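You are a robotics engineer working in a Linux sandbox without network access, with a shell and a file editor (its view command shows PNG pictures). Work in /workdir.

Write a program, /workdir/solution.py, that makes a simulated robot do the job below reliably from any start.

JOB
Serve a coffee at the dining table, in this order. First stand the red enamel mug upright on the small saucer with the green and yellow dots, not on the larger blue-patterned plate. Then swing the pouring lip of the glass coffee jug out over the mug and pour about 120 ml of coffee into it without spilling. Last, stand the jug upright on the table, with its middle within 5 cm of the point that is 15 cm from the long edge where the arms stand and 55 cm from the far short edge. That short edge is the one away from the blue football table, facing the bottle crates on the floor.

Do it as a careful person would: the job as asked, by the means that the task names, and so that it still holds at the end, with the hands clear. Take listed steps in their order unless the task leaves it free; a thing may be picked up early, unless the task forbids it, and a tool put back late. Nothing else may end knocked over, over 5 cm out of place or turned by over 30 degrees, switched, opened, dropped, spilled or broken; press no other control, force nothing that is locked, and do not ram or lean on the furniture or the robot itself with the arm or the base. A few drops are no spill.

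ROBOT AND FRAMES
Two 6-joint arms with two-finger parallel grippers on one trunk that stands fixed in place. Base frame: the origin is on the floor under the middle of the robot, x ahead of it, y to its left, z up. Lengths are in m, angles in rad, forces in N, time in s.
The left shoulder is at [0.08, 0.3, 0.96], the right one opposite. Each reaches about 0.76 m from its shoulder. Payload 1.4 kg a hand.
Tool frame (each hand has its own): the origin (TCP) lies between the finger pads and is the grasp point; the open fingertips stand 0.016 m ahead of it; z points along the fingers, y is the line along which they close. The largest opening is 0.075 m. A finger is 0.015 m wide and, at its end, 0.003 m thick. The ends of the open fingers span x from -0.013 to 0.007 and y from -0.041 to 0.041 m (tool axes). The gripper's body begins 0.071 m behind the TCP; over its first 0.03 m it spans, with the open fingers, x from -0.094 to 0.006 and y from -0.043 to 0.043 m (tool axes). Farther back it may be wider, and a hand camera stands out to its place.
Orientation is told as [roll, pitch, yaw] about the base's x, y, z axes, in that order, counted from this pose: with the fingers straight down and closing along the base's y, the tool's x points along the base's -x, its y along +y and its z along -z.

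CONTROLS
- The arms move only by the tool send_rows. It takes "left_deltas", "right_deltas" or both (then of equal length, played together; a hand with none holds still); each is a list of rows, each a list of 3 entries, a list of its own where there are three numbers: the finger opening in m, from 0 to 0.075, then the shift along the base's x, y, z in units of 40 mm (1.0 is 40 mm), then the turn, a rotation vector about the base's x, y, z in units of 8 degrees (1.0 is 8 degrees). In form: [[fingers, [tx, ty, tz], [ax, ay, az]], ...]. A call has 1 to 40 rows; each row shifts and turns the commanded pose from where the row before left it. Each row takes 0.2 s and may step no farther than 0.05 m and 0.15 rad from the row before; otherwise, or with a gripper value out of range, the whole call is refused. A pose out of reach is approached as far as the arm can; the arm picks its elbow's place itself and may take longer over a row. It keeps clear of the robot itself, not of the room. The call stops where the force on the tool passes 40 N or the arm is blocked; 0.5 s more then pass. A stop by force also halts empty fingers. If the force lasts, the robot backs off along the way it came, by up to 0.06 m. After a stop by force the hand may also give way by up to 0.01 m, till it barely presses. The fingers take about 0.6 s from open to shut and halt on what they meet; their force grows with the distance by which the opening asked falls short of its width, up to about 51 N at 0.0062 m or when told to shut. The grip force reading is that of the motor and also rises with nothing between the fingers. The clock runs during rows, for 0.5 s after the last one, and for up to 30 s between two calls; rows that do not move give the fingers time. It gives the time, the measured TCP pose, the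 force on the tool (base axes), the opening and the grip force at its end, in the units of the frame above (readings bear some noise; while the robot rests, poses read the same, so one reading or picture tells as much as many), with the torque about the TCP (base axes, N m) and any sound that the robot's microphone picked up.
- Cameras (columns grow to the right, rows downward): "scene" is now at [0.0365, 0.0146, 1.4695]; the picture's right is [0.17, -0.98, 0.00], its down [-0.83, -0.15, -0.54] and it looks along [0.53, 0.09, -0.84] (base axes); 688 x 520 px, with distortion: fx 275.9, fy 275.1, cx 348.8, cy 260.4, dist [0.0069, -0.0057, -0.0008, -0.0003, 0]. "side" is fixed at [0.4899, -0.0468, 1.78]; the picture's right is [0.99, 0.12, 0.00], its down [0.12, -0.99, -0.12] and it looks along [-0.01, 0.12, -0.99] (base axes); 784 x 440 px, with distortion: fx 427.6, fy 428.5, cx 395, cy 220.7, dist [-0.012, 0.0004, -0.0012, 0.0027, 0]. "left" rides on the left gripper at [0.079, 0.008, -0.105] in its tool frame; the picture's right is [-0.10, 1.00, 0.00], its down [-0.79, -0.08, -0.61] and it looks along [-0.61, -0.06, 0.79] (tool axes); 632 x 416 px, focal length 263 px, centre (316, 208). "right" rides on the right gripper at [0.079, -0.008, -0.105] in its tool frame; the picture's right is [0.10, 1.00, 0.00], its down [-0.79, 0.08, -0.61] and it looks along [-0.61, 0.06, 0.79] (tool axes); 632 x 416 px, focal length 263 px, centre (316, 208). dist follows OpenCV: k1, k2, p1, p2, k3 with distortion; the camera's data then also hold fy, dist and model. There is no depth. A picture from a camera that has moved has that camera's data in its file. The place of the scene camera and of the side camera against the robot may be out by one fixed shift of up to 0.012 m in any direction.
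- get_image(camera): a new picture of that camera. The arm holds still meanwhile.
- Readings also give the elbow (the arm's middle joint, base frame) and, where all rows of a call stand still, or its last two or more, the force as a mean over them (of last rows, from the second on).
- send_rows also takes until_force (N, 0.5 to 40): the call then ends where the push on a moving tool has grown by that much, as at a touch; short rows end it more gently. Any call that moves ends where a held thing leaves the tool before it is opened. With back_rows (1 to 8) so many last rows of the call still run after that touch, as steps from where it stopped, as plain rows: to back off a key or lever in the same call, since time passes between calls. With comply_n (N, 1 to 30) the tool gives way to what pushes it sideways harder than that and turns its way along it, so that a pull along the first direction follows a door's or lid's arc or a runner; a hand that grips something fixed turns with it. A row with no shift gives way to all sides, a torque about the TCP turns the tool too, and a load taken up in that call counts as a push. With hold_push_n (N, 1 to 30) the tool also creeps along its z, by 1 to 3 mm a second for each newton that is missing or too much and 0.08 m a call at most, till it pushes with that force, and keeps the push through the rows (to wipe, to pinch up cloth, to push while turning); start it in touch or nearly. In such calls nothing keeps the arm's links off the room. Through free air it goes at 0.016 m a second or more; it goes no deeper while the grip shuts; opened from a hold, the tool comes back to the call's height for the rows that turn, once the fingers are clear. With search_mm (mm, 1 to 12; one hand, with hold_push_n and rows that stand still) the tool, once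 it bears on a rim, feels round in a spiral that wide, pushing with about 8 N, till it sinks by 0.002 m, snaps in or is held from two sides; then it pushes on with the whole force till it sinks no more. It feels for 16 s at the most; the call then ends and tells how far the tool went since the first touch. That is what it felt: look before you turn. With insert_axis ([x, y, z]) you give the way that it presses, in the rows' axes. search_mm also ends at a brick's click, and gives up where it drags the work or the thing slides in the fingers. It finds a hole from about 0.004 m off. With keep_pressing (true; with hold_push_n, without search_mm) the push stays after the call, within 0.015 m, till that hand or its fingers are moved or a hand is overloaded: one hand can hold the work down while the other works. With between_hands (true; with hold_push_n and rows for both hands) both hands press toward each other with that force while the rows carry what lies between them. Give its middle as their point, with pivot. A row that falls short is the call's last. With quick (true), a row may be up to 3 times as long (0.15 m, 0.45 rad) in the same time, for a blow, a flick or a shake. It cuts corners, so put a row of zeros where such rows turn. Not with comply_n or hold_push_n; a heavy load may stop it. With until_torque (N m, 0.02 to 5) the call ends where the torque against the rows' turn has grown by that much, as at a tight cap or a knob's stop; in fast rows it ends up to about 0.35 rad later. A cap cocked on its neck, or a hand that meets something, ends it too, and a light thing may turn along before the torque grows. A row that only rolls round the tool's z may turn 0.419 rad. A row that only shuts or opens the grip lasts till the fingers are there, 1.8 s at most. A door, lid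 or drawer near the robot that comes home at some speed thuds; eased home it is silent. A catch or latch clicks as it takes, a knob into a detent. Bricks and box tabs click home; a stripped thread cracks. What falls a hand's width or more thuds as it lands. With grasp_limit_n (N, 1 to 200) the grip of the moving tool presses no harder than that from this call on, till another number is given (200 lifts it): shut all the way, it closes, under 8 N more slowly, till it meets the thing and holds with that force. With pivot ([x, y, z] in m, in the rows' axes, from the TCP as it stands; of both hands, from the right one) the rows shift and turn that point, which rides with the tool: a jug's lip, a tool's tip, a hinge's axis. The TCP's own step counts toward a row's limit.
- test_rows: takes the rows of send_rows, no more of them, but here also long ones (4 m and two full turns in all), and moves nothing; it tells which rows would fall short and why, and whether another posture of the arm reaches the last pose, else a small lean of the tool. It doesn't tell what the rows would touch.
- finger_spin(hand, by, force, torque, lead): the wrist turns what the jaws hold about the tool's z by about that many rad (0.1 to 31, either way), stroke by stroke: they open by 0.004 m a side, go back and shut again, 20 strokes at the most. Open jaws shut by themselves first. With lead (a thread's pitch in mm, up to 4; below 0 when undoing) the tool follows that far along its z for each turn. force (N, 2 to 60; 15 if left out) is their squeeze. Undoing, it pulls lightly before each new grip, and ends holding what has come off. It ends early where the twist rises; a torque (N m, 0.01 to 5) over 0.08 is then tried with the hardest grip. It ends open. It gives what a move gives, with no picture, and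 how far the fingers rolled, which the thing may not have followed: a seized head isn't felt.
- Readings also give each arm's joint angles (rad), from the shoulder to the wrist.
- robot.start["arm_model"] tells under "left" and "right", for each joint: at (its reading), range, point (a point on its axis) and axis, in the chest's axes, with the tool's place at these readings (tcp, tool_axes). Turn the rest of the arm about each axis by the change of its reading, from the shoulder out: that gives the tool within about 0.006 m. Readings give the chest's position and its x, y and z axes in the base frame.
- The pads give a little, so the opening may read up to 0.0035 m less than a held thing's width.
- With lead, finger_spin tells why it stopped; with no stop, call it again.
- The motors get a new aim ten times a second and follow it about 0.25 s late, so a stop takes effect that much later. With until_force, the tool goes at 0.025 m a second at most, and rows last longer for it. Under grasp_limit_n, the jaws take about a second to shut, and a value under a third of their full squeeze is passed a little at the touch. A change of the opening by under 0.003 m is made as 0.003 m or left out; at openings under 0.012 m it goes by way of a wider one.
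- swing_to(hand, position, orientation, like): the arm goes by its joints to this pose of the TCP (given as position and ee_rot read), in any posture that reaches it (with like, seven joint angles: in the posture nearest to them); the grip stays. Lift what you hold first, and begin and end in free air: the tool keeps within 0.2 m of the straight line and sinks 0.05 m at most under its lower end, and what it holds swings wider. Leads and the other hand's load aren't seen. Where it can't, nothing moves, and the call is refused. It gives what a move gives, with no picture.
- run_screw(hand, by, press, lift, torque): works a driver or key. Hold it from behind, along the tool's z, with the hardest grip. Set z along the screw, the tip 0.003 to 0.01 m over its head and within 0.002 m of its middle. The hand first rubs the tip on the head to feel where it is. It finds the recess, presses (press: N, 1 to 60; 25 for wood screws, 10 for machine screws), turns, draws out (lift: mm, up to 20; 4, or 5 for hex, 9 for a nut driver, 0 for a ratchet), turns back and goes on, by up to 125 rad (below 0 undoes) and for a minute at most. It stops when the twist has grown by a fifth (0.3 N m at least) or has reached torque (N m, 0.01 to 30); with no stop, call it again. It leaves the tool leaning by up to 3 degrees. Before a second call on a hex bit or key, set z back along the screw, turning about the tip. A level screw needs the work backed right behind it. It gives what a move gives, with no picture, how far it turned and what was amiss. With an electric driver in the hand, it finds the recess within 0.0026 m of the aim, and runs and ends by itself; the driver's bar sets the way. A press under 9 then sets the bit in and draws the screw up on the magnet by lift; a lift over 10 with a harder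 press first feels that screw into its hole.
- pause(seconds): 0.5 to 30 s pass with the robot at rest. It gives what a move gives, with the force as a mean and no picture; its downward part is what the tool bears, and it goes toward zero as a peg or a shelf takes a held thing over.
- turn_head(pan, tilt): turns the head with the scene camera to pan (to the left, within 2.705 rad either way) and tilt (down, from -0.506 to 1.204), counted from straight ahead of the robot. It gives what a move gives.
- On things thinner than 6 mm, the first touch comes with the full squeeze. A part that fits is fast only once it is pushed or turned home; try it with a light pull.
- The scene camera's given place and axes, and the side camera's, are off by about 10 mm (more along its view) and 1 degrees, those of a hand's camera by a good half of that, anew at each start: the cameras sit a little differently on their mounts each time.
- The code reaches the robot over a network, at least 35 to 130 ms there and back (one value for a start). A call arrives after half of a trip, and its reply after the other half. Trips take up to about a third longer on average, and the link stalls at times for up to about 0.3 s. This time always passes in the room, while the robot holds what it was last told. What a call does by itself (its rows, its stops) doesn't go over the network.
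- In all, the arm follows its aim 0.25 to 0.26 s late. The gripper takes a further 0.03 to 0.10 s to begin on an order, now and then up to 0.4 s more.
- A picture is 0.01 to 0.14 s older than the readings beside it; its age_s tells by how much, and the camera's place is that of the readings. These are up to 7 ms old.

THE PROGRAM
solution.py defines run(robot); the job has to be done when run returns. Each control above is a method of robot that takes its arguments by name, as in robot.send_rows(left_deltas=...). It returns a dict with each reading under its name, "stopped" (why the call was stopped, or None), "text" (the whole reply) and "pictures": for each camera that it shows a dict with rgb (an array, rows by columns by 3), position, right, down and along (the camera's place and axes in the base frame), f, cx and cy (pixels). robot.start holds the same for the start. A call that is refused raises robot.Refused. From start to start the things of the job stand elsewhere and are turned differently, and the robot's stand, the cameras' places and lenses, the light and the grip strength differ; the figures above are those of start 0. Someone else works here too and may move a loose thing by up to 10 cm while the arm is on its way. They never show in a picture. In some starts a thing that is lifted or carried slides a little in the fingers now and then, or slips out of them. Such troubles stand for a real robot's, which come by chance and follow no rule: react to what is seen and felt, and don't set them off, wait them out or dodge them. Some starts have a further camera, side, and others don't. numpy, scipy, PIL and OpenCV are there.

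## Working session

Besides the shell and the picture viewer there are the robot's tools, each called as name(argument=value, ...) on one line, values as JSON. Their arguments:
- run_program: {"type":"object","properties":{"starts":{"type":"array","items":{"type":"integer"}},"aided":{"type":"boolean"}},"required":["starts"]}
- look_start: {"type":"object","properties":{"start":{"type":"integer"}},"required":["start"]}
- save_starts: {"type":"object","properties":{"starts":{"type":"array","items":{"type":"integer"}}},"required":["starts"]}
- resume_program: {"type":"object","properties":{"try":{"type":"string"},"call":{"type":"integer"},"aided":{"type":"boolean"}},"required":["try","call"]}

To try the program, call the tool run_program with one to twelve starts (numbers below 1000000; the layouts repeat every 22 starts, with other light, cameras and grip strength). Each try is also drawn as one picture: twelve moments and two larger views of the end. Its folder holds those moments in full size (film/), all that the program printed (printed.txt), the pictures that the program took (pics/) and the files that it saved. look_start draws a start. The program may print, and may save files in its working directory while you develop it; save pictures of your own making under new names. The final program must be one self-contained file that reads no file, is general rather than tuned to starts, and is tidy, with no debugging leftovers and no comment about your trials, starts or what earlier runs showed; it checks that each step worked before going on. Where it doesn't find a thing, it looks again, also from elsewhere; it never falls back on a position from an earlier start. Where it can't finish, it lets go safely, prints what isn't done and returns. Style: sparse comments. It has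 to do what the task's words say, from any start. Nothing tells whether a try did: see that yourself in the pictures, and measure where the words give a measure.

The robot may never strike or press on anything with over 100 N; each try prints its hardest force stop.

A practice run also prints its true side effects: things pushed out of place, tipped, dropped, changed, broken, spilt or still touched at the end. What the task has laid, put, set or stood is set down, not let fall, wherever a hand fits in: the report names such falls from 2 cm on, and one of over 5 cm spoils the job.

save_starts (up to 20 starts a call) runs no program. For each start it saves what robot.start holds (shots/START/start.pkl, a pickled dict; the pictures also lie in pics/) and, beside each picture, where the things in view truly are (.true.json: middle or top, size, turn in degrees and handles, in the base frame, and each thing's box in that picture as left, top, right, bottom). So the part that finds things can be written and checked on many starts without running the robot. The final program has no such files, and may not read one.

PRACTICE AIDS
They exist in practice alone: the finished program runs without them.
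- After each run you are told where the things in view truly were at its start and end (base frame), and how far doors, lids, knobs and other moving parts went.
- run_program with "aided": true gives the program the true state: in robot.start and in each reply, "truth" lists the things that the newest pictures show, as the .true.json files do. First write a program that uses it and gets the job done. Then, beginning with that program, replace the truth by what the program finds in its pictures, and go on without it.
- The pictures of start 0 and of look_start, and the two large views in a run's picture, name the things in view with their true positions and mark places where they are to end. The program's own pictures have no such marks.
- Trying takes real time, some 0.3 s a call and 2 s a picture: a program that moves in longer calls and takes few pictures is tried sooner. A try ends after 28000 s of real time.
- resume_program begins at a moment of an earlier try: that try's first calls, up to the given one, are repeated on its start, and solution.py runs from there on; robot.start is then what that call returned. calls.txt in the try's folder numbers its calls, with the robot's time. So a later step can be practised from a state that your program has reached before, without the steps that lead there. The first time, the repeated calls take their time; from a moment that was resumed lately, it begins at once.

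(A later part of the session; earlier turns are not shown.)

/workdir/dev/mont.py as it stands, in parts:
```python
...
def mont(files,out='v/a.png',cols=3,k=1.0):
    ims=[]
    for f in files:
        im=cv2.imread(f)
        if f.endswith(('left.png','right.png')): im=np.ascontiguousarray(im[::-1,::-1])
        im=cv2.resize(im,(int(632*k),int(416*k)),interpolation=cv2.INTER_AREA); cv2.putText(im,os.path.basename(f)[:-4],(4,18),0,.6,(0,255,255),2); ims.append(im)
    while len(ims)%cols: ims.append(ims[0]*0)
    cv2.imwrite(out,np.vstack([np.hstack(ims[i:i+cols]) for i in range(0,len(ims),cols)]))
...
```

```bash
cd /workdir && cat src/e_plan.py
```

```text
# ---------------------------------------------------------------- planning
# An ease is 1 well within reach and clear of everything, and below 0 where a pose cannot be had.

HEAD_POLE = np.array([[0, 0, z, 0.07] for z in np.arange(0.9, 1.6, 0.1)])
TRUNK_FRONT = 0.22
HOPELESS = 50
PROGRESS = np.linspace(0, 1, 11)
STAND_OFF = 0.085
READY_TILT = rad(25)


def strain(ease):
    return 4 * (1 - np.clip(ease, -1, 1)) ** 2 + HOPELESS * (ease < 0)


class Room:
    """The space left by the table, the job's things, the arms, and all else on the table that is not wood."""

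    def __init__(self, rig, table, view, things):
        self.rig, self.table, self.things = rig, table, things
        for thing in things:
            view.cover_balls(thing.pose.place(thing.balls) + [0, 0, 0, 0.014])
        r, g, b = tones(view, table)
        foreign = np.float32(cv2.blur(np.hypot((g - 0.55 * r - 0.45 * b) / 0.08, (r - b) / 0.22), (3, 3)) > 1)
        foreign = cv2.morphologyEx(foreign, cv2.MORPH_OPEN, np.ones((3, 3)))
        self.corner = np.r_[-TABLE_HALF - 0.1, 0]
        cells = self.corner + 0.01 * np.moveaxis(np.indices((105, 165, 30)), 0, -1)
        solid = (probe(view, foreign, table(cells)) > 0.5) & (abs(cells) < [*TABLE_HALF - 0.03, 0.16]).all(-1)
        solid[..., 0] = binary_opening(solid[..., 0], np.ones((2, 2))) & (table(cells[:, :, 0])[..., 0] > TRUNK_FRONT)
        self.distances = 0.01 * distance_transform_edt(~np.logical_and.accumulate(solid, 2))

    def clearance(self, balls, skip=(), extra=HEAD_POLE):
        cells = np.moveaxis(self.table.inverse(balls[..., :3]) - self.corner, -1, 0) / 0.01
        clutter = map_coordinates(self.distances, cells, order=1, mode="nearest") - balls[..., 3]
        known = [thing.pose.place(thing.balls) for thing in self.things if thing not in skip]
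        return np.minimum(clutter.min(-1), gap(balls, np.vstack([*known, extra])))

    def arm_clearance(self, arm, poses, skip=()):
        balls, other = arm_balls(arm.hand, poses), self.rig.other(arm)
        local = self.table.inverse(balls[..., :3])
        outside = np.concatenate([abs(local[..., :2]) - TABLE_HALF, local[..., 2:]], -1).clip(0)
        robot = np.vstack([HEAD_POLE, arm_balls(other.hand, other.pose)])
        return np.minimum((norm(outside) - balls[..., 3]).min(-1), self.clearance(balls, skip, robot))

    def ease(self, arm, poses, skip=(), load=NO_LOAD):
        reach = np.minimum(slack(arm.hand, poses), slack(arm.hand, braced(arm.hand, poses, load)))
        return np.minimum(reach / 0.2, self.arm_clearance(arm, poses, skip) / 0.03)

    def elbow_room(self, thing, poses, skip=()):
        """How far a thing stays from all others and from the table's edges."""
        inside = (TABLE_HALF - abs(self.table.inverse(poses.p)[..., :2])).min(-1) - 0.04
        return np.minimum(self.clearance(poses.place(thing.balls), (thing, *skip)), inside)

    def squeeze(self, thing, routes, skip=()):
        """The cost of routes that pass nearer to something than they begin and end."""
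        room = self.elbow_room(thing, routes, skip)
        wanted = np.minimum(np.minimum(room[..., :1], room[..., -1:]), 0.03)
        return 150 * (wanted - room).clip(0).max(-1)


def free_way(room, arm, goal):
    """Poses along a swing of the joints, bent as little as keeps the arm clear."""
    first, last = (joints_for(arm.hand, pose)[0] for pose in (arm.aim, goal))
    t = np.linspace(0, 1, 21)[:, None]
    bends = np.stack(combinations((0, -0.25, -0.5, 0.25), (0, -0.12, -0.25, -0.5, -0.8), (0, -0.2, 0.3, 0.6),
                                  (0, 0.4), [0], [0]), 1)
    angles = first + t * (last - first) + sin(pi * t) * bends[:, None]
    poses = chain(arm.hand, angles)[0]
    clear = room.arm_clearance(arm, poses)
    gone = np.pad(norm(np.diff(poses.p, axis=1)).cumsum(1), ((0, 0), (1, 0)))
    wanted = np.minimum(np.minimum(clear[:, :1] + 0.3 * gone, clear[:, -1:] + 0.3 * (gone[:, -1:] - gone)), 0.05)
    limits = np.minimum(angles - np.maximum(JOINT_LOW, [-3, -3, 0.35, -3, -3, -3]), JOINT_HIGH - angles).min(-1)
    cost = 100 * (wanted - clear).clip(0).max(1) + norm(bends) + HOPELESS * (limits[:, 1:-1].min(1) < 0)
    return [*poses[cost.argmin(), 1:-1], goal]


def routes_from(start, places, turns, bows):
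    """Routes of an upright thing, each bowed out of the straight line."""
    line_to = start.p + PROGRESS[:, None] * (places - start.p)[..., None, :]
    return upright(line_to + sin(pi * PROGRESS)[:, None] * bows[:, None], start.yaw + np.outer(turns, PROGRESS))


def bowed_routes(room, thing, places, turns, costs, skip=()):
    """The cheapest routes of a thing to any of these places and turns."""
    i, bow = combinations(np.arange(len(turns)), (0, -0.04, -0.08, 0.04))
    routes = routes_from(thing.pose, (places + 0 * level(turns))[i], turns[i], along(room.table.R[:, 0], bow))
    costs = costs[i] + 8 * abs(bow) + room.squeeze(thing, routes + thing.lift * Z, skip)
    best = np.argsort(costs)[:24]
    return routes[best], costs[best]


Stroke = namedtuple("Stroke", "cost arm grip route whole")


def plan_stroke(room, thing, routes, costs):
    """The pinch on the rim that takes a thing farthest along one of its routes."""
    side, dip, angle = combinations((-1, 1), rad([42, 50, 58, 68]), rad(np.arange(0, 360, 10)))
    grips = Pose(thing.pinch[0] * level(angle + side * pi / 2) + thing.pinch[1] * Z, pointing(angle, dip))
    short = np.where(PROGRESS < 1, 1.5 + 5 * (1 - PROGRESS) + HOPELESS * (room.elbow_room(thing, routes) < 0.015), 0)
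    short[:, 0] = HOPELESS
    strokes = []
    for arm in room.rig.arms:
        tools = thing.pose @ grips
        first = np.min([room.ease(arm, tools, [thing]), room.ease(arm, tools.back(STAND_OFF), [thing]),
                        gap(grips.place(HAND_BALLS), thing.balls[2:]) / 0.012], 0)
        fit = np.argsort(strain(first))[:70]
        held = grips[fit][:, None]
        ease = room.ease(arm, routes[:, None] @ held + thing.lift / 2 * Z, [thing], Load(thing.weight, held.inverse(MIDDLE)))
        ease = np.minimum(np.minimum.accumulate(ease, -1), first[fit, None])
        cost = (costs[:, None] + short)[:, None] + strain(ease) + 3 * (dip[fit, None] - rad(54)) ** 2
        route, grip, end = np.unravel_index(cost.argmin(), cost.shape)
        strokes.append(Stroke(cost.min(), arm, held[grip, 0], routes[route, :end + 1], PROGRESS[end] == 1))
    best = min(strokes, key=lambda stroke: stroke.cost)
    if best.cost >= HOPELESS:
        raise Trouble(f"no hand can move the {thing.name} by its rim")
    return best


def plan_watch(room, arm, target, wanted, busy, blockers, lowest, facing=None):
    """A pose from which this hand's camera sees the wanted points, clear of the busy balls; and its cost."""
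    yaw, elevation, distance, aside, roll = combinations(
        bearing(arm.hand, target) + rad(np.arange(-90, 91, 10)), lowest + rad([0, 6, 12]), (0.25, 0.3, 0.35, 0.41),
        (-0.45, 0, 0.45), rad([-75, -50, -25, 0, 25, 50, 75]))
    sight = Pose(target, pointing(yaw, elevation, roll)).back(distance)
    poses = sight @ Pose(R=turn(X, aside) @ turn(Y, rad(15))) @ Pose(-arm.mount.p)
    cost = 5 * (distance - 0.25) + 0.6 * abs(aside) + 0.3 * abs(roll) + (elevation - lowest)
    if facing is not None:
        cost += 4 * (abs(wrap(yaw - facing)) - rad(55)).clip(0) ** 2 + HOPELESS * (abs(wrap(yaw - facing)) > rad(95))
    cost += strain(np.minimum(slack(arm.hand, poses) / 0.15, room.clearance(arm_balls(arm.hand, poses)) / 0.04))
    keep = np.argsort(cost)[:800]
    poses, sight, cost = poses[keep], sight[keep], cost[keep]
    cost += strain((gap(arm_balls(arm.hand, poses), busy) - 0.015) / 0.045)
    cost += 6 * (1 - arm.lens.shows(arm.lens.project(poses.inverse[:, None](wanted))).mean(1))
    cost += 60 * (-gap(sight.place(np.outer(np.arange(0.03, 0.2, 0.03), [0, 0, 1, 0.15])), blockers)).clip(0)
    return poses[cost.argmin()], cost.min()


def handle_grip(hand, dip):
    """Fingers above and below the handle's top bar, from the side that faces the robot."""
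    axes = turn(X, dip) @ pointing(-pi / 2, 0, -pi / 2) @ turn(Y, rad(-27))
    return as_right(hand, Pose([-0.081, 0, ROD_Z], axes).back(-0.005))


def pouring(rim, azimuth, tilt):
    """The jug's pose with its lip over the mug, as low as its belly allows."""
    height = np.interp(tilt, rad([25, 40, 48, 55, 65, 75]), [0.125, 0.078, 0.063, 0.055, 0.046, 0.041])
    return Pose(rim + along(Z, height) - 0.008 * level(azimuth), turn(Z, azimuth) @ turn(Y, tilt)) @ Pose(-JUG_LIP)


def pour_costs(room, arm, jug, rim, grip, azimuths):
    """The arm stalls where it has to rest with too much sag, so that counts as well."""
    tools = pouring(rim, azimuths[:, None], np.r_[READY_TILT, rad([40, 55, 68, 78])]) @ grip
    load = Load(jug.weight, grip.inverse(MIDDLE))
    sag = norm(braced(arm.hand, tools, load).p - tools.p)[:, :3].max(1)
    return strain(np.minimum(room.ease(arm, tools, [jug], load).min(1), (0.073 - sag) / 0.014))


def watch_pour(room, arm, jug, rim, grip, azimuth):
    jugs = pouring(rim, azimuth, np.r_[READY_TILT, rad([45, 60, 76])])
    hands = arm_balls(arm.hand, jugs @ grip)
    busy = np.concatenate([hands, jugs.place(jug.balls)], 1).reshape(-1, 4)
    wanted = np.vstack([rim + ring(0.05, 0, 12), jugs[1](ring(0.05, 0.094)), jugs[1](ring(0.05, 0.02))])
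    return plan_watch(room, room.rig.other(arm), rim, wanted, busy, hands[1], rad(47), azimuth + pi)


Pour = namedtuple("Pour", "cost arm grip azimuth")


def plan_pour(room, jug, rim):
    """Which hand pours, with which grip and toward where, so that the other can watch."""
    options = []
    for arm in room.rig.arms:
        azimuths = -SIDE[arm.hand] * rad(np.arange(0, 150, 6))
        for dip in rad([0, 8, 16]):
            grip = handle_grip(arm.hand, dip)
            costs = pour_costs(room, arm, jug, rim, grip, azimuths) + 2.5 * (arm.hand == "left") - dip
            options += [Pour(cost, arm, grip, azimuth) for cost, azimuth in zip(costs, azimuths) if cost < HOPELESS]
    best = Pour(HOPELESS, None, None, None)
    for option in sorted(options, key=lambda option: option.cost)[:24]:
        if option.cost + 1 < best.cost:
            cost = option.cost + watch_pour(room, option.arm, jug, rim, option.grip, option.azimuth)[1]
            best = option._replace(cost=cost) if cost < best.cost else best
    if not best.arm:
        raise Trouble("neither hand can pour where the mug stands")
    return best


def stand_costs(room, arm, jug, grip, stands):
    """The cost of taking the jug up, or setting it down, by its handle at these poses."""
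    tools, load = stands @ grip, Load(jug.weight, grip.inverse(MIDDLE))
    return strain(np.min([room.ease(arm, tools.back(STAND_OFF), [jug]), room.ease(arm, tools, [jug], load),
                          room.ease(arm, tools + 0.08 * Z, [jug], load)], 0))


def free_stands(room, jug, place):
    """Poses for the jug at and around a place, and how cramped each one is."""
    x, y, yaw = combinations(np.arange(-4, 5) * 0.03, np.arange(-8, 9) * 0.04, rad(np.arange(-180, 180, 10)))
    stands = upright(place + np.c_[x, y, 0 * x] @ room.table.R.T, yaw)
    spare = room.elbow_room(jug, stands)
    return stands[spare > 0.005], 60 * (0.035 - spare[spare > 0.005]).clip(0)


def plan_carry(room, arm, jug, grip, stand, ready):
    """The jug's poses from over its stand to where it is ready to pour, and their cost."""
    rise, bow, hop = combinations((0.05, 0.09, 0.13), (0, -0.05, 0.05), (0, 0.04))
    routes = routes_from(stand, ready.p, wrap(ready.yaw - stand.yaw) + 0 * bow, along(room.table.R[:, 0], bow) + along(Z, hop))
    routes = (routes + along(Z, np.outer(rise, 1 - PROGRESS))) @ Pose(R=turn(Y, ready.tilt * PROGRESS ** 3))
    ease = room.ease(arm, routes @ grip, [jug], Load(jug.weight, grip.inverse(MIDDLE))).min(1)
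    cost = strain(ease) + room.squeeze(jug, routes) + 6 * (rise + abs(bow) + hop)
    return routes[cost.argmin()], cost.min()
```

```bash
cd /workdir && cat src/f_job.py dev/hook.py dev/lib.py dev/mont.py
```

```text
# ---------------------------------------------------------------- the job

WANTED_ML = 120
ML_PER_RAD = 690
JUG_GOAL = np.r_[np.array([0.15, 0.55]) - TABLE_HALF, 0]
SCENE_SPREAD = [0.01, 0.01, 0.002, 0.01, 0.01, 0.01]
HAND_SPREAD = [0.04] * 3 + [0.08] * 3


def on_table(pose, height=0.0):
    return upright([*pose.p[:2], TABLE_Z + height], pose.yaw)


def apart(a, b):
    return norm((a.p - b.p)[..., :2])


def as_seen(route, start, seen):
    """A route from `start`, moved to where a hand sees that start."""
    return Pose(route.p - start.p + seen.p, route.R @ start.R.T @ seen.R)


class Job:
    def __init__(self, robot):
        self.rig = Rig(robot)
        self.things = self.mug, self.saucer, self.jug = Mug(), Saucer(), Jug()
        self.table = self.room = self.onset = None
        self.poured, self.served, self.setbacks = 0.0, False, 0

    # ------------------------------------------------------------ looking

    def begin(self):
        for arm in self.rig.arms:
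            pictures = [self.rig.robot.start["pictures"][arm.hand]]
            arm.move(arm.aim + 0.08 * Z)
            pictures.append(self.rig.picture(arm.hand))
            arm.move(self.parked(arm))
            arm.calibrate([*pictures, self.rig.picture(arm.hand)])

    def find_table(self):
        best = NO_FIT
        for pan in (0, -0.2, 0.2, -0.4, 0.4):
            view = self.rig.look(pan)
            stated = view.pose
            fit = find_table(view)
            if fit.quality > best.quality:
                best, self.pan, mount = fit, pan, stated.inverse @ view.pose
            if best.quality > 0.33:
                break
        if best.quality < 0.2:
            raise Trouble("the table's edges are not to be seen")
        self.table, self.rig.head_mount = best.pose, mount

    def spot(self, view, thing):
        """The thing in a view of the whole table."""
        guesses = [fit.pose for fit in candidates(view, self.table, thing)]
        guesses += [known.pose for known in (thing, self.mug) if known.pose and known in (thing, self.mug if thing is self.saucer else thing)]
        fit = best_of([fit_near(view, thing.body, on_table(guess), 12, SCENE_SPREAD) for guess in guesses])
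        return on_table(with_handle(view, thing, fit.pose)) if fit.quality > thing.plain else None

    def survey(self):
        """Park both arms and find everything anew, turning the head where something does not show."""
        for arm in self.rig.arms:
            self.travel(arm, self.parked(arm))
        if not self.table:
            self.find_table()
        whole = self.rig.look(self.pan)
        for thing in self.things:
            views = (self.rig.look(self.pan + pan) if pan else whole for pan in (0, 0.35, -0.35, 0.7, -0.7))
            view, pose = next(((view, pose) for view in views if (pose := self.spot(view, thing))), (None, None))
            if not pose:
                raise Trouble(f"the {thing.name} is not to be seen standing on the table")
            thing.pose = pose
            if thing is self.jug and self.onset is None:
                self.onset = rad(55.5 - 700 * (coffee_in_jug(view, pose) - 0.044))
        if apart(self.mug.pose, self.saucer.pose) < 0.05:
            self.mug.pose += SEAT
        self.room = Room(self.rig, self.table, whole, self.things)

    def see(self, view, thing, guess, window, least=0.4):
        """The thing near where it is expected, as a hand's camera sees it."""
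        fit = fit_near(view, thing.outline, guess, window, HAND_SPREAD)
        if fit.quality < least or norm(fit.pose.up - guess.up) > 0.3:
            raise Trouble(f"the {thing.name} is not where it was expected")
        return fit.pose

    # ------------------------------------------------------------ moving and gripping

    @staticmethod
    def parked(arm):
        return as_right(arm.hand, Pose([0.21, -0.47, 0.97], pointing(-0.85, rad(84))))

    def travel(self, arm, goal, opening=OPEN):
        arm.opening = opening
        if norm(goal.p - arm.aim.p) > 0.001:
            arm.move(*(free_way(self.room, arm, goal) if self.room else [goal]))

    def take(self, arm, thing, grip, opening, widths):
        """Steer the fingers to a grip and shut them. Gives the thing's pose as this arm sees it, and the grip it got."""
        self.travel(arm, (thing.pose @ grip).back(STAND_OFF), opening)
        seen = self.see(arm.look(), thing, thing.pose, 80)
        if apart(seen, thing.pose) > 0.045 + 0.01 * self.setbacks or abs(wrap(seen.yaw - thing.pose.yaw)) > 0.4:
            raise Trouble(f"the {thing.name} has been moved")
        for back in (0.045, 0.018, 0):
            arm.settle((seen @ grip).back(back))
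            before, seen = seen, self.see(arm.look(), thing, seen, 20)
            if norm((seen @ grip).p - (before @ grip).p) > 0.008 + 0.3 * back:
                raise Trouble(f"the {thing.name} has shifted")
        arm.grip(0)
        view = arm.look()
        seen = self.see(view, thing, seen, 20)
        held = seen.inverse @ view.hand
        if not widths[0] < arm.width < widths[1] or norm(held.p - grip.p) > 0.012:
            raise Trouble(f"the grip on the {thing.name} is not sound")
        return seen, held

    def carry(self, arm, thing, held, route, land, speed=0.08, spin=0.4):
        """Take a thing along a route in one call, lifting it first and setting it down if it is to land."""
        commands = [] if arm.load.weight else arm.shift_load(Load(thing.weight, held.inverse(MIDDLE)), 4)
        commands += arm.course([pose @ held for pose in route], speed, spin, 33 - len(commands))
        arm.send(commands + (arm.shift_load(NO_LOAD, 6) if land else []) + [braced(arm.hand, arm.aim, arm.load)])

    def let_go(self, arm):
        arm.load = NO_LOAD
        if not arm.opening:
            arm.grip(0.036)
        if arm.opening < OPEN:
            arm.move(arm.aim.back(STAND_OFF), speed=0.1)
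            arm.opening = OPEN

    def shift(self, thing, stroke, onto_saucer=False):
        """Move a thing by its rim."""
        arm = stroke.arm
        seen, held = self.take(arm, thing, stroke.grip, 0.04, (0.002, 0.012))
        route = as_seen(stroke.route, thing.pose, seen)
        aloft = route + thing.lift * Z
        self.carry(arm, thing, held, [*aloft] + [route[-1]] * (not onto_saucer), not onto_saucer)
        if onto_saucer:
            try:
                self.seat_mug(arm, held, stroke.route[-1] + thing.lift * Z)
            finally:
                if arm.load.weight and arm.width > 0.002:
                    self.carry(arm, thing, held, [*aloft[::-1], route[0]], True)
        self.let_go(arm)

    # ------------------------------------------------------------ the mug

    def seat_mug(self, arm, held, over):
        """Lower the mug into the saucer's well while the other hand's camera sees both."""
        watcher, saucer, self.mug.pose = self.rig.other(arm), self.saucer.pose, over
        hand = arm_balls(arm.hand, arm.pose)
        wanted = np.vstack([saucer(ring(0.09, 0.02, 12)), over(ring(0.05, MUG_TOP))])
        self.travel(watcher, plan_watch(self.room, watcher, saucer(MIDDLE), wanted, hand, hand[1:], rad(32))[0])
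        mug = arm.pose @ held.inverse
        for height, window in ((0.018, 90), (0.008, 20), (-0.002, 20)):
            view = watcher.look()
            mug = self.see(view, self.mug, mug, window, 0.3)
            view.cover_balls(mug.place(self.mug.balls))
            saucer = self.see(view, self.saucer, saucer, window, 0.3)
            if norm(saucer.p - mug.p) > 0.13:
                raise Trouble("the saucer has been moved")
            right = between(mug.up, unit(saucer.up + 0.3 * Z))
            shift, mug = saucer(SEAT + height * Z) - mug.p, Pose(saucer(SEAT + height * Z), right @ mug.R)
            goal = arm.pose.turned(right, (arm.pose @ held.inverse).p) + shift
            if window > 20:
                arm.move(goal + max(0, -shift[2]) * Z, speed=0.05)
            arm.settle(goal) if height > 0 else arm.nudge(goal)
        arm.send(arm.shift_load(NO_LOAD, 2))

    def place_mug(self):
        mug, saucer = self.mug, self.saucer
        if apart(mug.pose, saucer.pose) < 0.016:
            return True
        turns = rad(np.arange(-105, 106, 15))
        toward_jug = abs(cos(mug.pose.yaw + turns - self.table.yaw - pi / 2))
        routes = bowed_routes(self.room, mug, saucer.pose(SEAT), turns, 0.3 * abs(turns) + toward_jug ** 2, [saucer])
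        stroke = plan_stroke(self.room, mug, *routes)
        if not stroke.whole:
            stroke.route.p[:, 2] = TABLE_Z
        self.shift(mug, stroke, stroke.whole)
        return False

    # ------------------------------------------------------------ the coffee

    def bring_jug(self, stands, costs):
        """One stroke by the rim toward the best of these poses."""
        turns = wrap(stands.yaw - self.jug.pose.yaw)
        turns, i = np.r_[turns, turns - 2 * pi * np.sign(turns)], np.tile(np.arange(len(turns)), 2)
        costs = costs[i] + 0.9 * abs(turns) + 7 * apart(stands, self.jug.pose)[i]
        best = np.argsort(costs)[:150]
        routes = bowed_routes(self.room, self.jug, stands.p[i[best]], turns[best], costs[best])
        self.shift(self.jug, plan_stroke(self.room, self.jug, *routes))

    def serve(self):
        if self.served:
            return True
        if not self.place_mug():
            return False
        room, jug, rim = self.room, self.jug, self.mug.pose(MUG_TOP * Z)
        _, arm, grip, azimuth = plan = plan_pour(room, jug, rim)
        ready = pouring(rim, azimuth, READY_TILT)
        route, cost = plan_carry(room, arm, jug, grip, jug.pose, ready)
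        if cost + stand_costs(room, arm, jug, grip, jug.pose) > 4 + self.strokes:
            stands, cramped = free_stands(room, jug, jug.pose.p)
            self.strokes += 1
            self.bring_jug(stands, cramped + 2 * stand_costs(room, arm, jug, grip, stands) + 0.7 * abs(wrap(stands.yaw - azimuth)))
            return False
        seen, held = self.take(arm, jug, grip, 0.036, (0.012, 0.0195))
        stand, offset = jug.pose, seen.p - jug.pose.p
        try:
            self.carry(arm, jug, held, as_seen(route, stand, seen), False)
            jug.pose = ready
            self.pour(plan, held)
        finally:
            if arm.width > 0.005:
                self.put_jug(plan, held, offset)
        return False

    def in_hand(self, arm, held):
        """The grip on the jug as it is now."""
        view = arm.look()
        guess = view.hand @ held.inverse
        guesses = [guess.turned(turn(view.hand.R[:, 1], angle), view.hand.p) for angle in (0, -0.25, 0.25, -0.5, 0.5)]
        fit = best_of([fit_near(view, self.jug.outline, guess, 20, HAND_SPREAD) for guess in guesses])
        return fit.pose.inverse @ view.hand if fit.quality > 0.4 else held

    def pour(self, plan, held):
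        _, arm, grip, azimuth = plan
        watcher, seen = self.rig.other(arm), self.mug.pose
        self.travel(watcher, watch_pour(self.room, arm, self.jug, seen(MUG_TOP * Z), grip, azimuth)[0])
        held, tilt, window, offset = self.in_hand(arm, held), READY_TILT, 90, 0 * Z
        while True:
            rest = self.onset - rad(12)
            for _ in range(6):
                view = watcher.look()
                seen = self.see(view, self.mug, seen, window, 0.3)
                self.poured = coffee_in_mug(view, seen)
                if self.poured > WANTED_ML - 10:
                    self.served = True
                    return
                view.pose = view.pose.turned(between(seen.up, Z), seen.p)
                felt = arm.pose @ held.inverse
                lip = self.see_lip(view, felt + offset, window)
                offset, window = lip - felt(JUG_LIP), 25
                miss, tilted = pouring(seen.p + MUG_TOP * Z, azimuth, rest)(JUG_LIP) - lip, rest - tilt
                if norm(miss) < 0.004 and not tilted:
                    break
                aim = arm.aim.turned(turn(level(azimuth + pi / 2), tilted), (arm.aim @ held.inverse)(JUG_LIP))
                arm.move(aim + miss, speed=0.05, spin=0.2)
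                tilt = rest
            else:
                raise Trouble("the lip does not come over the mug")
            self.dose(arm, held, azimuth, rest, min(WANTED_ML - self.poured, 70))

    def see_lip(self, view, guess, window):
        fit = fit_near(view, self.jug.outline, guess, window, [0.04] * 3 + [0.01] * 3)
        if fit.quality < 0.28:
            raise Trouble("the jug is not to be seen over the mug")
        return fit.pose(JUG_LIP)

    def dose(self, arm, held, azimuth, rest, amount):
        """Tip briskly past the onset, since a trickle would run down the glass; pour on evenly; tip back."""
        start = self.onset + rad(4.5)
        peak = start + amount / ML_PER_RAD
        tilts = np.r_[np.linspace(rest, start, 4)[1:], np.linspace(start, peak, 2 + int(amount / 8))[1:], np.linspace(peak, rest, 4)[1:], rest, rest]
        jug = arm.aim @ held.inverse
        lip = jug(JUG_LIP)
        drop = pouring(lip, azimuth, tilts)(JUG_LIP) - pouring(lip, azimuth, rest)(JUG_LIP)
        arm.send(braced(arm.hand, arm.aim.turned(turn(level(azimuth + pi / 2), tilts - rest), lip) + drop, arm.load))
        self.onset += amount / ML_PER_RAD

    def put_jug(self, plan, held, offset):
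        """Stand the jug on its goal, or as near to it as this hand can."""
        _, arm, grip, azimuth = plan
        room, jug, watcher = self.room, self.jug, self.rig.other(arm)
        held = self.in_hand(arm, held)
        ready = jug.pose + offset
        arm.move(arm.aim + 0.02 * Z, ready @ held, speed=0.06, spin=0.3)
        self.travel(watcher, self.parked(watcher))
        goal = self.table(JUG_GOAL)
        stands, cramped = free_stands(room, jug, goal)
        stands += 0.014 * stands.R[..., 0]
        off = norm(stands.p - 0.014 * stands.R[..., 0] - goal)
        costs = cramped + stand_costs(room, arm, jug, held, stands) + 3 * (off > 0.001) + 10 * off + 0.5 * abs(wrap(stands.yaw - azimuth))
        ways = [(cost + costs[i], route, stands[i]) for i in np.argsort(costs)[:8]
                for route, cost in [plan_carry(room, arm, jug, held, stands[i], jug.pose)]]
        _, route, stand = min(ways, key=lambda way: way[0])
        arm.load = arm.load._replace(weight=arm.load.weight - 0.0098 * self.poured)
        self.carry(arm, jug, held, [*(route + offset)[::-1], stand + offset + 0.008 * Z, stand + offset], True)
        jug.pose = stand
        self.let_go(arm)

    def place_jug(self):
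        goal = self.table(JUG_GOAL)
        if norm(self.jug.pose(-0.014 * X) - goal) < 0.018:
            return True
        yaws = self.jug.pose.yaw + rad(np.arange(-60, 61, 10))
        self.bring_jug(upright(goal + 0.014 * level(yaws), yaws), 0 * yaws)
        return False

    # ------------------------------------------------------------ the whole

    def see_through(self, work):
        """Look and act until the step is seen to be done."""
        self.setbacks = self.strokes = 0
        for _ in range(12):
            try:
                if self.stale:
                    self.survey()
                self.stale = True
                if work():
                    self.stale = False
                    return True
            except Trouble as trouble:
                print(trouble)
                self.setbacks += 1
                for arm in self.rig.arms:
                    self.let_go(arm)
                if self.setbacks > 5:
                    break
        return False


def run(robot):
    job = Job(robot)
    job.stale = True
    steps = [(job.place_mug, "the mug is not on the saucer"), (job.serve, "the coffee is not poured"),
             (job.place_jug, "the jug is not in its place")]
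    job.begin()
    while steps and job.see_through(steps[0][0]):
        steps.pop(0)
    for _, undone in steps:
        print("Not done:", undone)

import pickle as _pk, time as _time, traceback as _tb
np.set_printoptions(precision=3,suppress=True,linewidth=200)
class Spy:
    def __init__(s,robot):
        s._r=robot; s.start=robot.start; s.Refused=robot.Refused; s.log=[('start',dict(robot.start))]; s.T={}; s.t=0; s._note(robot.start)
    def _note(s,r):
        s.t=r.get('time',s.t)
        for t in r.get('truth',[]) or []: s.T[t['name']]=t
    def __getattr__(s,n):
        f=getattr(s._r,n)
        def g(**k):
            r=f(**k); d=dict(r); d['args']=k; s.log.append(('pic' if n=='get_image' else n,d)); s._note(r)
            odd=[(key,r[key]) for key in r if ('reach' in key or 'sound' in key or key=='stopped') and r[key]]
            if odd: _p('!!',odd)
            return r
        return g
_S=None
def _p(*a): print('[%d %.0fs]'%(sum(e[0]!='note' for e in _S.log)-1,_S.t),*a)
def _D(x): return int(round(np.degrees(x)))
def _PS(p): return '(%.3f %.3f %.3f y%d t%d)'%(*p.p,_D(p.yaw),_D(p.tilt))
def _mm(v): return np.round(np.asarray(v)*1000).astype(int)
def _wrap(cls,name,after=None,before=None):
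    f=getattr(cls,name) if cls else globals()[name]
    def g(*a,**k):
        if before: before(*a,**k)
        r=f(*a,**k)
        if after: after(r,*a,**k)
        return r
    setattr(cls,name,g) if cls else globals().__setitem__(name,g)
_Q=[0]
_wrap(None,'fit_near',lambda r,*a,**k:_Q.__setitem__(0,r.quality))
_wrap(None,'fit_mount',lambda r,h,p:_p('mount',h,'q%.2f'%r.quality))
_wrap(None,'find_table',lambda r,v:_p('table',_PS(r.pose),'q%.2f'%r.quality))
_wrap(Job,'survey',lambda r,j:_p('survey',*[t.name+_PS(t.pose) for t in j.things],'goal',j.table(JUG_GOAL)[:2],'onset %.1f'%np.degrees(j.onset)))
_see=Job.see
def _see2(j,v,t,g,w,*a,**k):
    try: r=_see(j,v,t,g,w,*a,**k)
    except Trouble: _p('  see FAIL',t.name,'q%.2f'%_Q[0]); raise
    _p('  see',t.name,'q%.2f'%_Q[0],_mm(r.p-g.p),'y%d'%_D(wrap(r.yaw-g.yaw)),'t%.1f'%np.degrees(r.tilt)); return r
Job.see=_see2
_wrap(Job,'take',lambda r,j,a,t,g,*x:_p('took',t.name,a.hand,'w',a.width,'off',_mm(r[1].p-g.p),np.round(np.degrees(turn_vector(r[1].R@g.R.T)))))
_wrap(Job,'shift',None,lambda j,t,s,*x:_p('shift',t.name,s.arm.hand,'cost %.1f'%s.cost,'dip',_D(np.arcsin(-s.grip.up[2])),'head',_D(heading((t.pose@s.grip).up)),'->',_PS(s.route[-1]),s.whole))
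_wrap(Job,'carry',lambda r,j,a,*x,**k:_p('carried',a.hand,'w',a.width,'err',_mm(a.pose.p-a.aim.p),np.round(np.degrees(step(a.aim,a.pose)[1])),'gap',_mm(norm(a.pose.p-a.command.p)),'F',j.rig.state[a.hand+'_contact_force']))
_wrap(Job,'in_hand',lambda r,j,a,h:_p('in hand w',a.width,_mm(r.p-h.p),np.round(np.degrees(turn_vector(r.R@h.R.T)))))
_wrap(None,'plan_pour',lambda r,*a:_p('plan',r.arm.hand,'cost %.1f'%r.cost,'az',_D(r.azimuth),'dip',_D(np.arcsin(-r.grip.up[2]))))
_wrap(None,'coffee_in_mug',lambda r,*a:_p('  ml %.1f'%r))
_wrap(Job,'dose',None,lambda j,a,*x:_p('dose',np.round(x[-1]),'onset %.1f'%np.degrees(j.onset),'w',a.width,'gap',_mm(norm(a.pose.p-a.command.p))))
def _true(n):
    t=_S.T[n]
    if n=='coffee jug': return Pose(t['centre'],turn(Z,rad(t['yaw']+90))@turn(Y,rad(t['tilt'])))@Pose([0.0275,0,-0.0525])
    return upright([*t['centre'][:2],t['foot_top_z'][0]],rad(t['yaw']))@Pose([-0.0185*(n=='enamel mug'),0,0])
_M=[None]
_wrap(None,'coffee_in_mug',lambda r,v,p:_M.__setitem__(0,p))
def _lip(r,j,v,g,w):
    _S.log.append(('note',dict(view=v.pose.p.tolist()+turn_vector(v.pose.R).tolist(),guess=g.p.tolist()+turn_vector(g.R).tolist(),mug=_M[0].p.tolist())))
    x=''
    if 'coffee jug' in _S.T: x='true %s tilt %s'%(_mm(_true('coffee jug')(JUG_LIP)-_true('enamel mug')(MUG_TOP*Z)),_S.T['coffee jug']['tilt'])
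    _p('  lip q%.2f'%_Q[0],_mm(r-_M[0].p-MUG_TOP*Z),'felt tilt %.1f'%np.degrees(g.tilt),x)
_wrap(Job,'see_lip',_lip)
_run=run
def run(robot):
    global _S
    _S=Spy(robot); t0=_time.process_time()
    try: _run(_S)
    except Exception: _tb.print_exc(file=__import__('sys').stdout)
    finally: _pk.dump(_S.log,open('log.pkl','wb')); _p('END cpu %.0f'%(_time.process_time()-t0))
import sys,time,pickle,json,glob; sys.path.insert(0,'dev')
exec(open('src/a_math.py').read()+open('src/b_view.py').read()+open('src/c_things.py').read())
np.set_printoptions(precision=4,suppress=True,linewidth=200)
_s=open('dev/shape.py').read(); exec(_s[_s.index('def mug(m)'):_s.index('def bundle')])
JM=[0.0502,0.0863,0.1013,0.0072,0.0945,0.1019,0.025,0.0457,0.003,0.0559,0.0511,0.1011,0.0071]
MM=[0.0022,0.0397,0.0368,0.0376,0.002,0.0783,0.0394]
def mount_of(s,h): return fit_mount(h,[pickle.load(open(f'shots/{s}/start.pkl','rb'))['pictures'][h]]).pose
def truepose(t):
    if t['name']=='coffee jug': return upright([*t['centre'][:2],t['foot_top_z'][0]],rad(t['yaw']+90))@Pose([0.0275,0,0])
    return upright([*t['centre'][:2],t['foot_top_z'][0]],rad(t['yaw']))@Pose([-0.0185*(t['name']=='enamel mug'),0,0])
def pics(run,cam=None):
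    st={};T={};out=[]
    for n,d in pickle.load(open(run+'/log.pkl','rb')):
        for t in d.get('truth') or []: T[t['name']]=t
        if n=='pic':
            c=d['args']['camera'] if 'args' in d else list(d['pictures'])[0]
            if cam in (None,c): out.append((c,d['pictures'][c],dict(st),dict(T)))
        else: st.update(d)
    return out
def hview(h,p,st,mount):
    v=View(p); v.hand=v.pose@camera_mount(h).inverse; v.pose=v.hand@mount
    for b in hand_solids(st[h+'_width']): v.cover(v.hand(b))
    return v
def overlay(v,items,k=2):
    im=cv2.resize(np.ascontiguousarray(v.rgb.clip(0,255).astype('u1')[:,:,::-1]),None,fx=k,fy=k,interpolation=cv2.INTER_CUBIC)
    for px,col in items:
        for q in px: cv2.circle(im,tuple(np.rint(((np.clip(q,-999,2000)+.5)*k-.5)*16).astype(int)),20,col,-1,cv2.LINE_AA,4)
    return np.ascontiguousarray(im[::-1,::-1])

def spose(st,h): return Pose(st[h+'_position'],Rotation.from_euler("xyz",st[h+"_ee_rot"]).as_matrix()@FINGERS_DOWN)
def sview(p,st):
    v=View(p)
    for h in SIDE: v.cover_balls(arm_balls(h,spose(st,h))+[0,0,0,0.02])
    return v

def the_things(): return Mug(),Saucer(),Jug()
def calls(run):
    st={};out=[]
    for n,d in pickle.load(open(run+'/log.pkl','rb')):
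        if n!='pic': st={k:v for k,v in st.items() if 'reach' not in k}; st.update(d)
        out.append((n,dict(st),d))
    return out
import cv2,glob,numpy as np,sys,os
def mont(files,out='v/a.png',cols=3,k=1.0):
    ims=[]
    for f in files:
        im=cv2.imread(f)
        if f.endswith(('left.png','right.png')): im=np.ascontiguousarray(im[::-1,::-1])
        im=cv2.resize(im,(int(632*k),int(416*k)),interpolation=cv2.INTER_AREA); cv2.putText(im,os.path.basename(f)[:-4],(4,18),0,.6,(0,255,255),2); ims.append(im)
    while len(ims)%cols: ims.append(ims[0]*0)
    cv2.imwrite(out,np.vstack([np.hstack(ims[i:i+cols]) for i in range(0,len(ims),cols)]))
if __name__=='__main__':
    f=sorted(x for x in glob.glob(sys.argv[1]) if '/000_' not in x)
    f=eval('f['+sys.argv[2]+']') if len(sys.argv)>2 else f
    cols=int(sys.argv[3]) if len(sys.argv)>3 else 4
    mont(f,cols=cols,k=min(1,1600/cols/632))
```

```bash
cd /workdir && cat runs/024_start1/printed.txt | head -60; ls runs/024_start1/pics | head -80
```

```text
[4 4s] mount left q0.86
[8 9s] mount right q0.87
[10 10s] table (0.878 -0.054 0.760 y1 t0) q0.39
[11 10s] survey mug(0.519 0.252 0.760 y66 t0) saucer(0.539 0.078 0.760 y0 t0) jug(0.550 -0.101 0.760 y93 t0) goal [ 0.61  -0.227] onset 56.9
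[11 10s] shift mug left cost 0.3 dip 50 head 66 -> (0.539 0.078 0.768 y6 t0) True
[13 17s]   see mug q0.72 [ 7  2 -2] y-9 t1.0
[17 21s]   see mug q0.67 [1 2 0] y-3 t1.1
[21 25s]   see mug q0.55 [ 0  1 -1] y0 t1.0
[24 28s]   see mug q0.49 [ 0  0 -1] y-1 t1.8
[26 30s]   see FAIL mug q0.39
the mug is not where it was expected
[30 38s] survey mug(0.520 0.251 0.760 y69 t0) saucer(0.537 0.078 0.760 y0 t0) jug(0.551 -0.101 0.760 y93 t0) goal [ 0.61  -0.227] onset 56.9
[30 38s] shift mug left cost 0.3 dip 50 head -31 -> (0.537 0.078 0.768 y9 t0) True
[32 44s]   see mug q0.74 [ 2  2 -2] y-6 t1.5
[35 47s]   see mug q0.65 [1 4 0] y-3 t1.6
[39 51s]   see mug q0.53 [ 0 -1  1] y-2 t1.7
[43 54s]   see mug q0.47 [0 0 0] y1 t1.8
[45 56s]   see mug q0.52 [-1  1  1] y-2 t1.7
[45 56s] took mug left w 0.0055 off [ 1 -5  1] [1. 0. 1.]
[46 62s] carried left w 0.0048 err [1 3 5] [ 0. -0.  1.] gap 6 F [-6.6, 1.4, -2.1]
[48 67s]   see mug q0.68 [ 6 -1  3] y18 t6.5
[48 67s]   see saucer q0.63 [20  4 13] y-2 t5.8
[52 71s]   see mug q0.65 [ 1 -1  0] y1 t4.4
[52 71s]   see saucer q0.68 [0 0 0] y0 t5.7
[56 74s]   see mug q0.64 [ 0 -2 -2] y0 t4.0
[56 74s]   see saucer q0.68 [0 0 0] y0 t5.7
[60 81s] !! [('left hand out of reach, approached as far as the arm can', 'row 6 (row 6: joint 4 at its end (1 is at the shoulder); short by 0.006 m and 0.0 rad)')]
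[63 91s] survey mug(0.546 0.074 0.768 y12 t0) saucer(0.537 0.079 0.760 y0 t0) jug(0.550 -0.101 0.760 y93 t0) goal [ 0.61  -0.227] onset 56.9
[63 91s] plan right cost 1.3 az 60 dip 0
[63 91s] shift jug right cost 1.7 dip 50 head -47 -> (0.580 -0.100 0.760 y130 t0) True
[65 97s]   see jug q0.77 [ 3 19  6] y1 t1.8
[69 101s]   see jug q0.72 [-1 -2  0] y0 t1.7
[73 105s]   see jug q0.71 [ 0 -1 -2] y0 t1.9
[77 108s]   see jug q0.60 [-1  2  0] y0 t2.1
[79 110s]   see FAIL jug q0.15
the jug is not where it was expected
[83 118s] survey mug(0.548 0.075 0.768 y12 t0) saucer(0.535 0.078 0.760 y0 t0) jug(0.547 -0.094 0.760 y96 t0) goal [ 0.61  -0.227] onset 56.9
[83 118s] plan right cost 1.4 az 60 dip 0
[83 118s] shift jug right cost 1.8 dip 50 head 26 -> (0.637 -0.092 0.760 y120 t0) True
[85 124s]   see FAIL jug q0.27
the jug is not where it was expected
[88 131s] survey mug(0.546 0.074 0.768 y12 t0) saucer(0.535 0.078 0.760 y0 t0) jug(0.545 -0.093 0.760 y96 t0) goal [ 0.61  -0.227] onset 56.9
[88 131s] plan right cost 1.3 az 60 dip 0
[88 131s] shift jug right cost 1.8 dip 50 head -44 -> (0.635 -0.092 0.760 y120 t0) True
[90 137s]   see jug q0.66 [ 0 20  7] y4 t1.2
[94 141s]   see jug q0.72 [ 3 -5 -1] y-1 t2.2
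[98 145s]   see jug q0.71 [-1  0 -1] y0 t2.3
[102 148s]   see jug q0.59 [-1  0  0] y0 t2.5
[104 150s]   see FAIL jug q0.15
the jug is not where it was expected
[108 158s] survey mug(0.547 0.074 0.768 y12 t0) saucer(0.535 0.078 0.760 y0 t0) jug(0.538 -0.082 0.760 y105 t0) goal [ 0.61  -0.227] onset 56.9
[108 158s] plan right cost 1.4 az 60 dip 0
[108 158s] shift jug right cost 1.7 dip 50 head -35 -> (0.598 -0.082 0.760 y130 t0) True
[110 165s]   see jug q0.70 [ 3 16  6] y2 t1.8
[114 168s]   see jug q0.69 [ 0 -3  0] y-1 t2.4
[117 172s]   see jug q0.73 [-1  0 -1] y0 t2.6
[119 173s]   see jug q0.62 [0 1 0] y0 t2.5
[121 175s]   see FAIL jug q0.21
the jug is not where it was expected
[125 183s] survey mug(0.548 0.075 0.768 y12 t0) saucer(0.535 0.078 0.760 y0 t0) jug(0.531 -0.077 0.760 y108 t0) goal [ 0.61  -0.227] onset 56.9
000_left.json
000_left.png
000_right.json
000_right.png
000_scene.json
000_scene.png
000_side.json
000_side.png
002_left.json
002_left.png
004_left.json
004_left.png
007_right.json
007_right.png
009_right.json
009_right.png
011_scene.json
011_scene.png
012_scene.json
012_scene.png
015_left.json
015_left.png
019_left.json
019_left.png
024_left.json
024_left.png
027_left.json
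027_left.png
030_left.json
030_left.png
035_scene.json
035_scene.png
038_left.json
038_left.png
041_left.json
041_left.png
046_left.json
046_left.png
051_left.json
051_left.png
053_left.json
053_left.png
057_right.json
057_right.png
062_right.json
062_right.png
067_right.json
067_right.png
076_scene.json
076_scene.png
079_right.json
079_right.png
083_right.json
083_right.png
088_right.json
088_right.png
092_right.json
092_right.png
095_right.json
095_right.png
100_scene.json
100_scene.png
102_right.json
102_right.png
106_scene.json
106_scene.png
108_right.json
108_right.png
113_right.json
113_right.png
117_right.json
117_right.png
122_right.json
122_right.png
124_right.json
124_right.png
129_scene.json
129_scene.png
131_right.json
131_right.png
```

```bash
cd /workdir && python3 - <<'E'
import sys; sys.path.insert(0,'dev')
from mont import mont
p='runs/024_start1/pics/'
mont([p+x for x in ['079_right.png','088_right.png','092_right.png','095_right.png','102_right.png','124_right.png']],cols=3,k=0.9)
E
```

```text
(no output)
```

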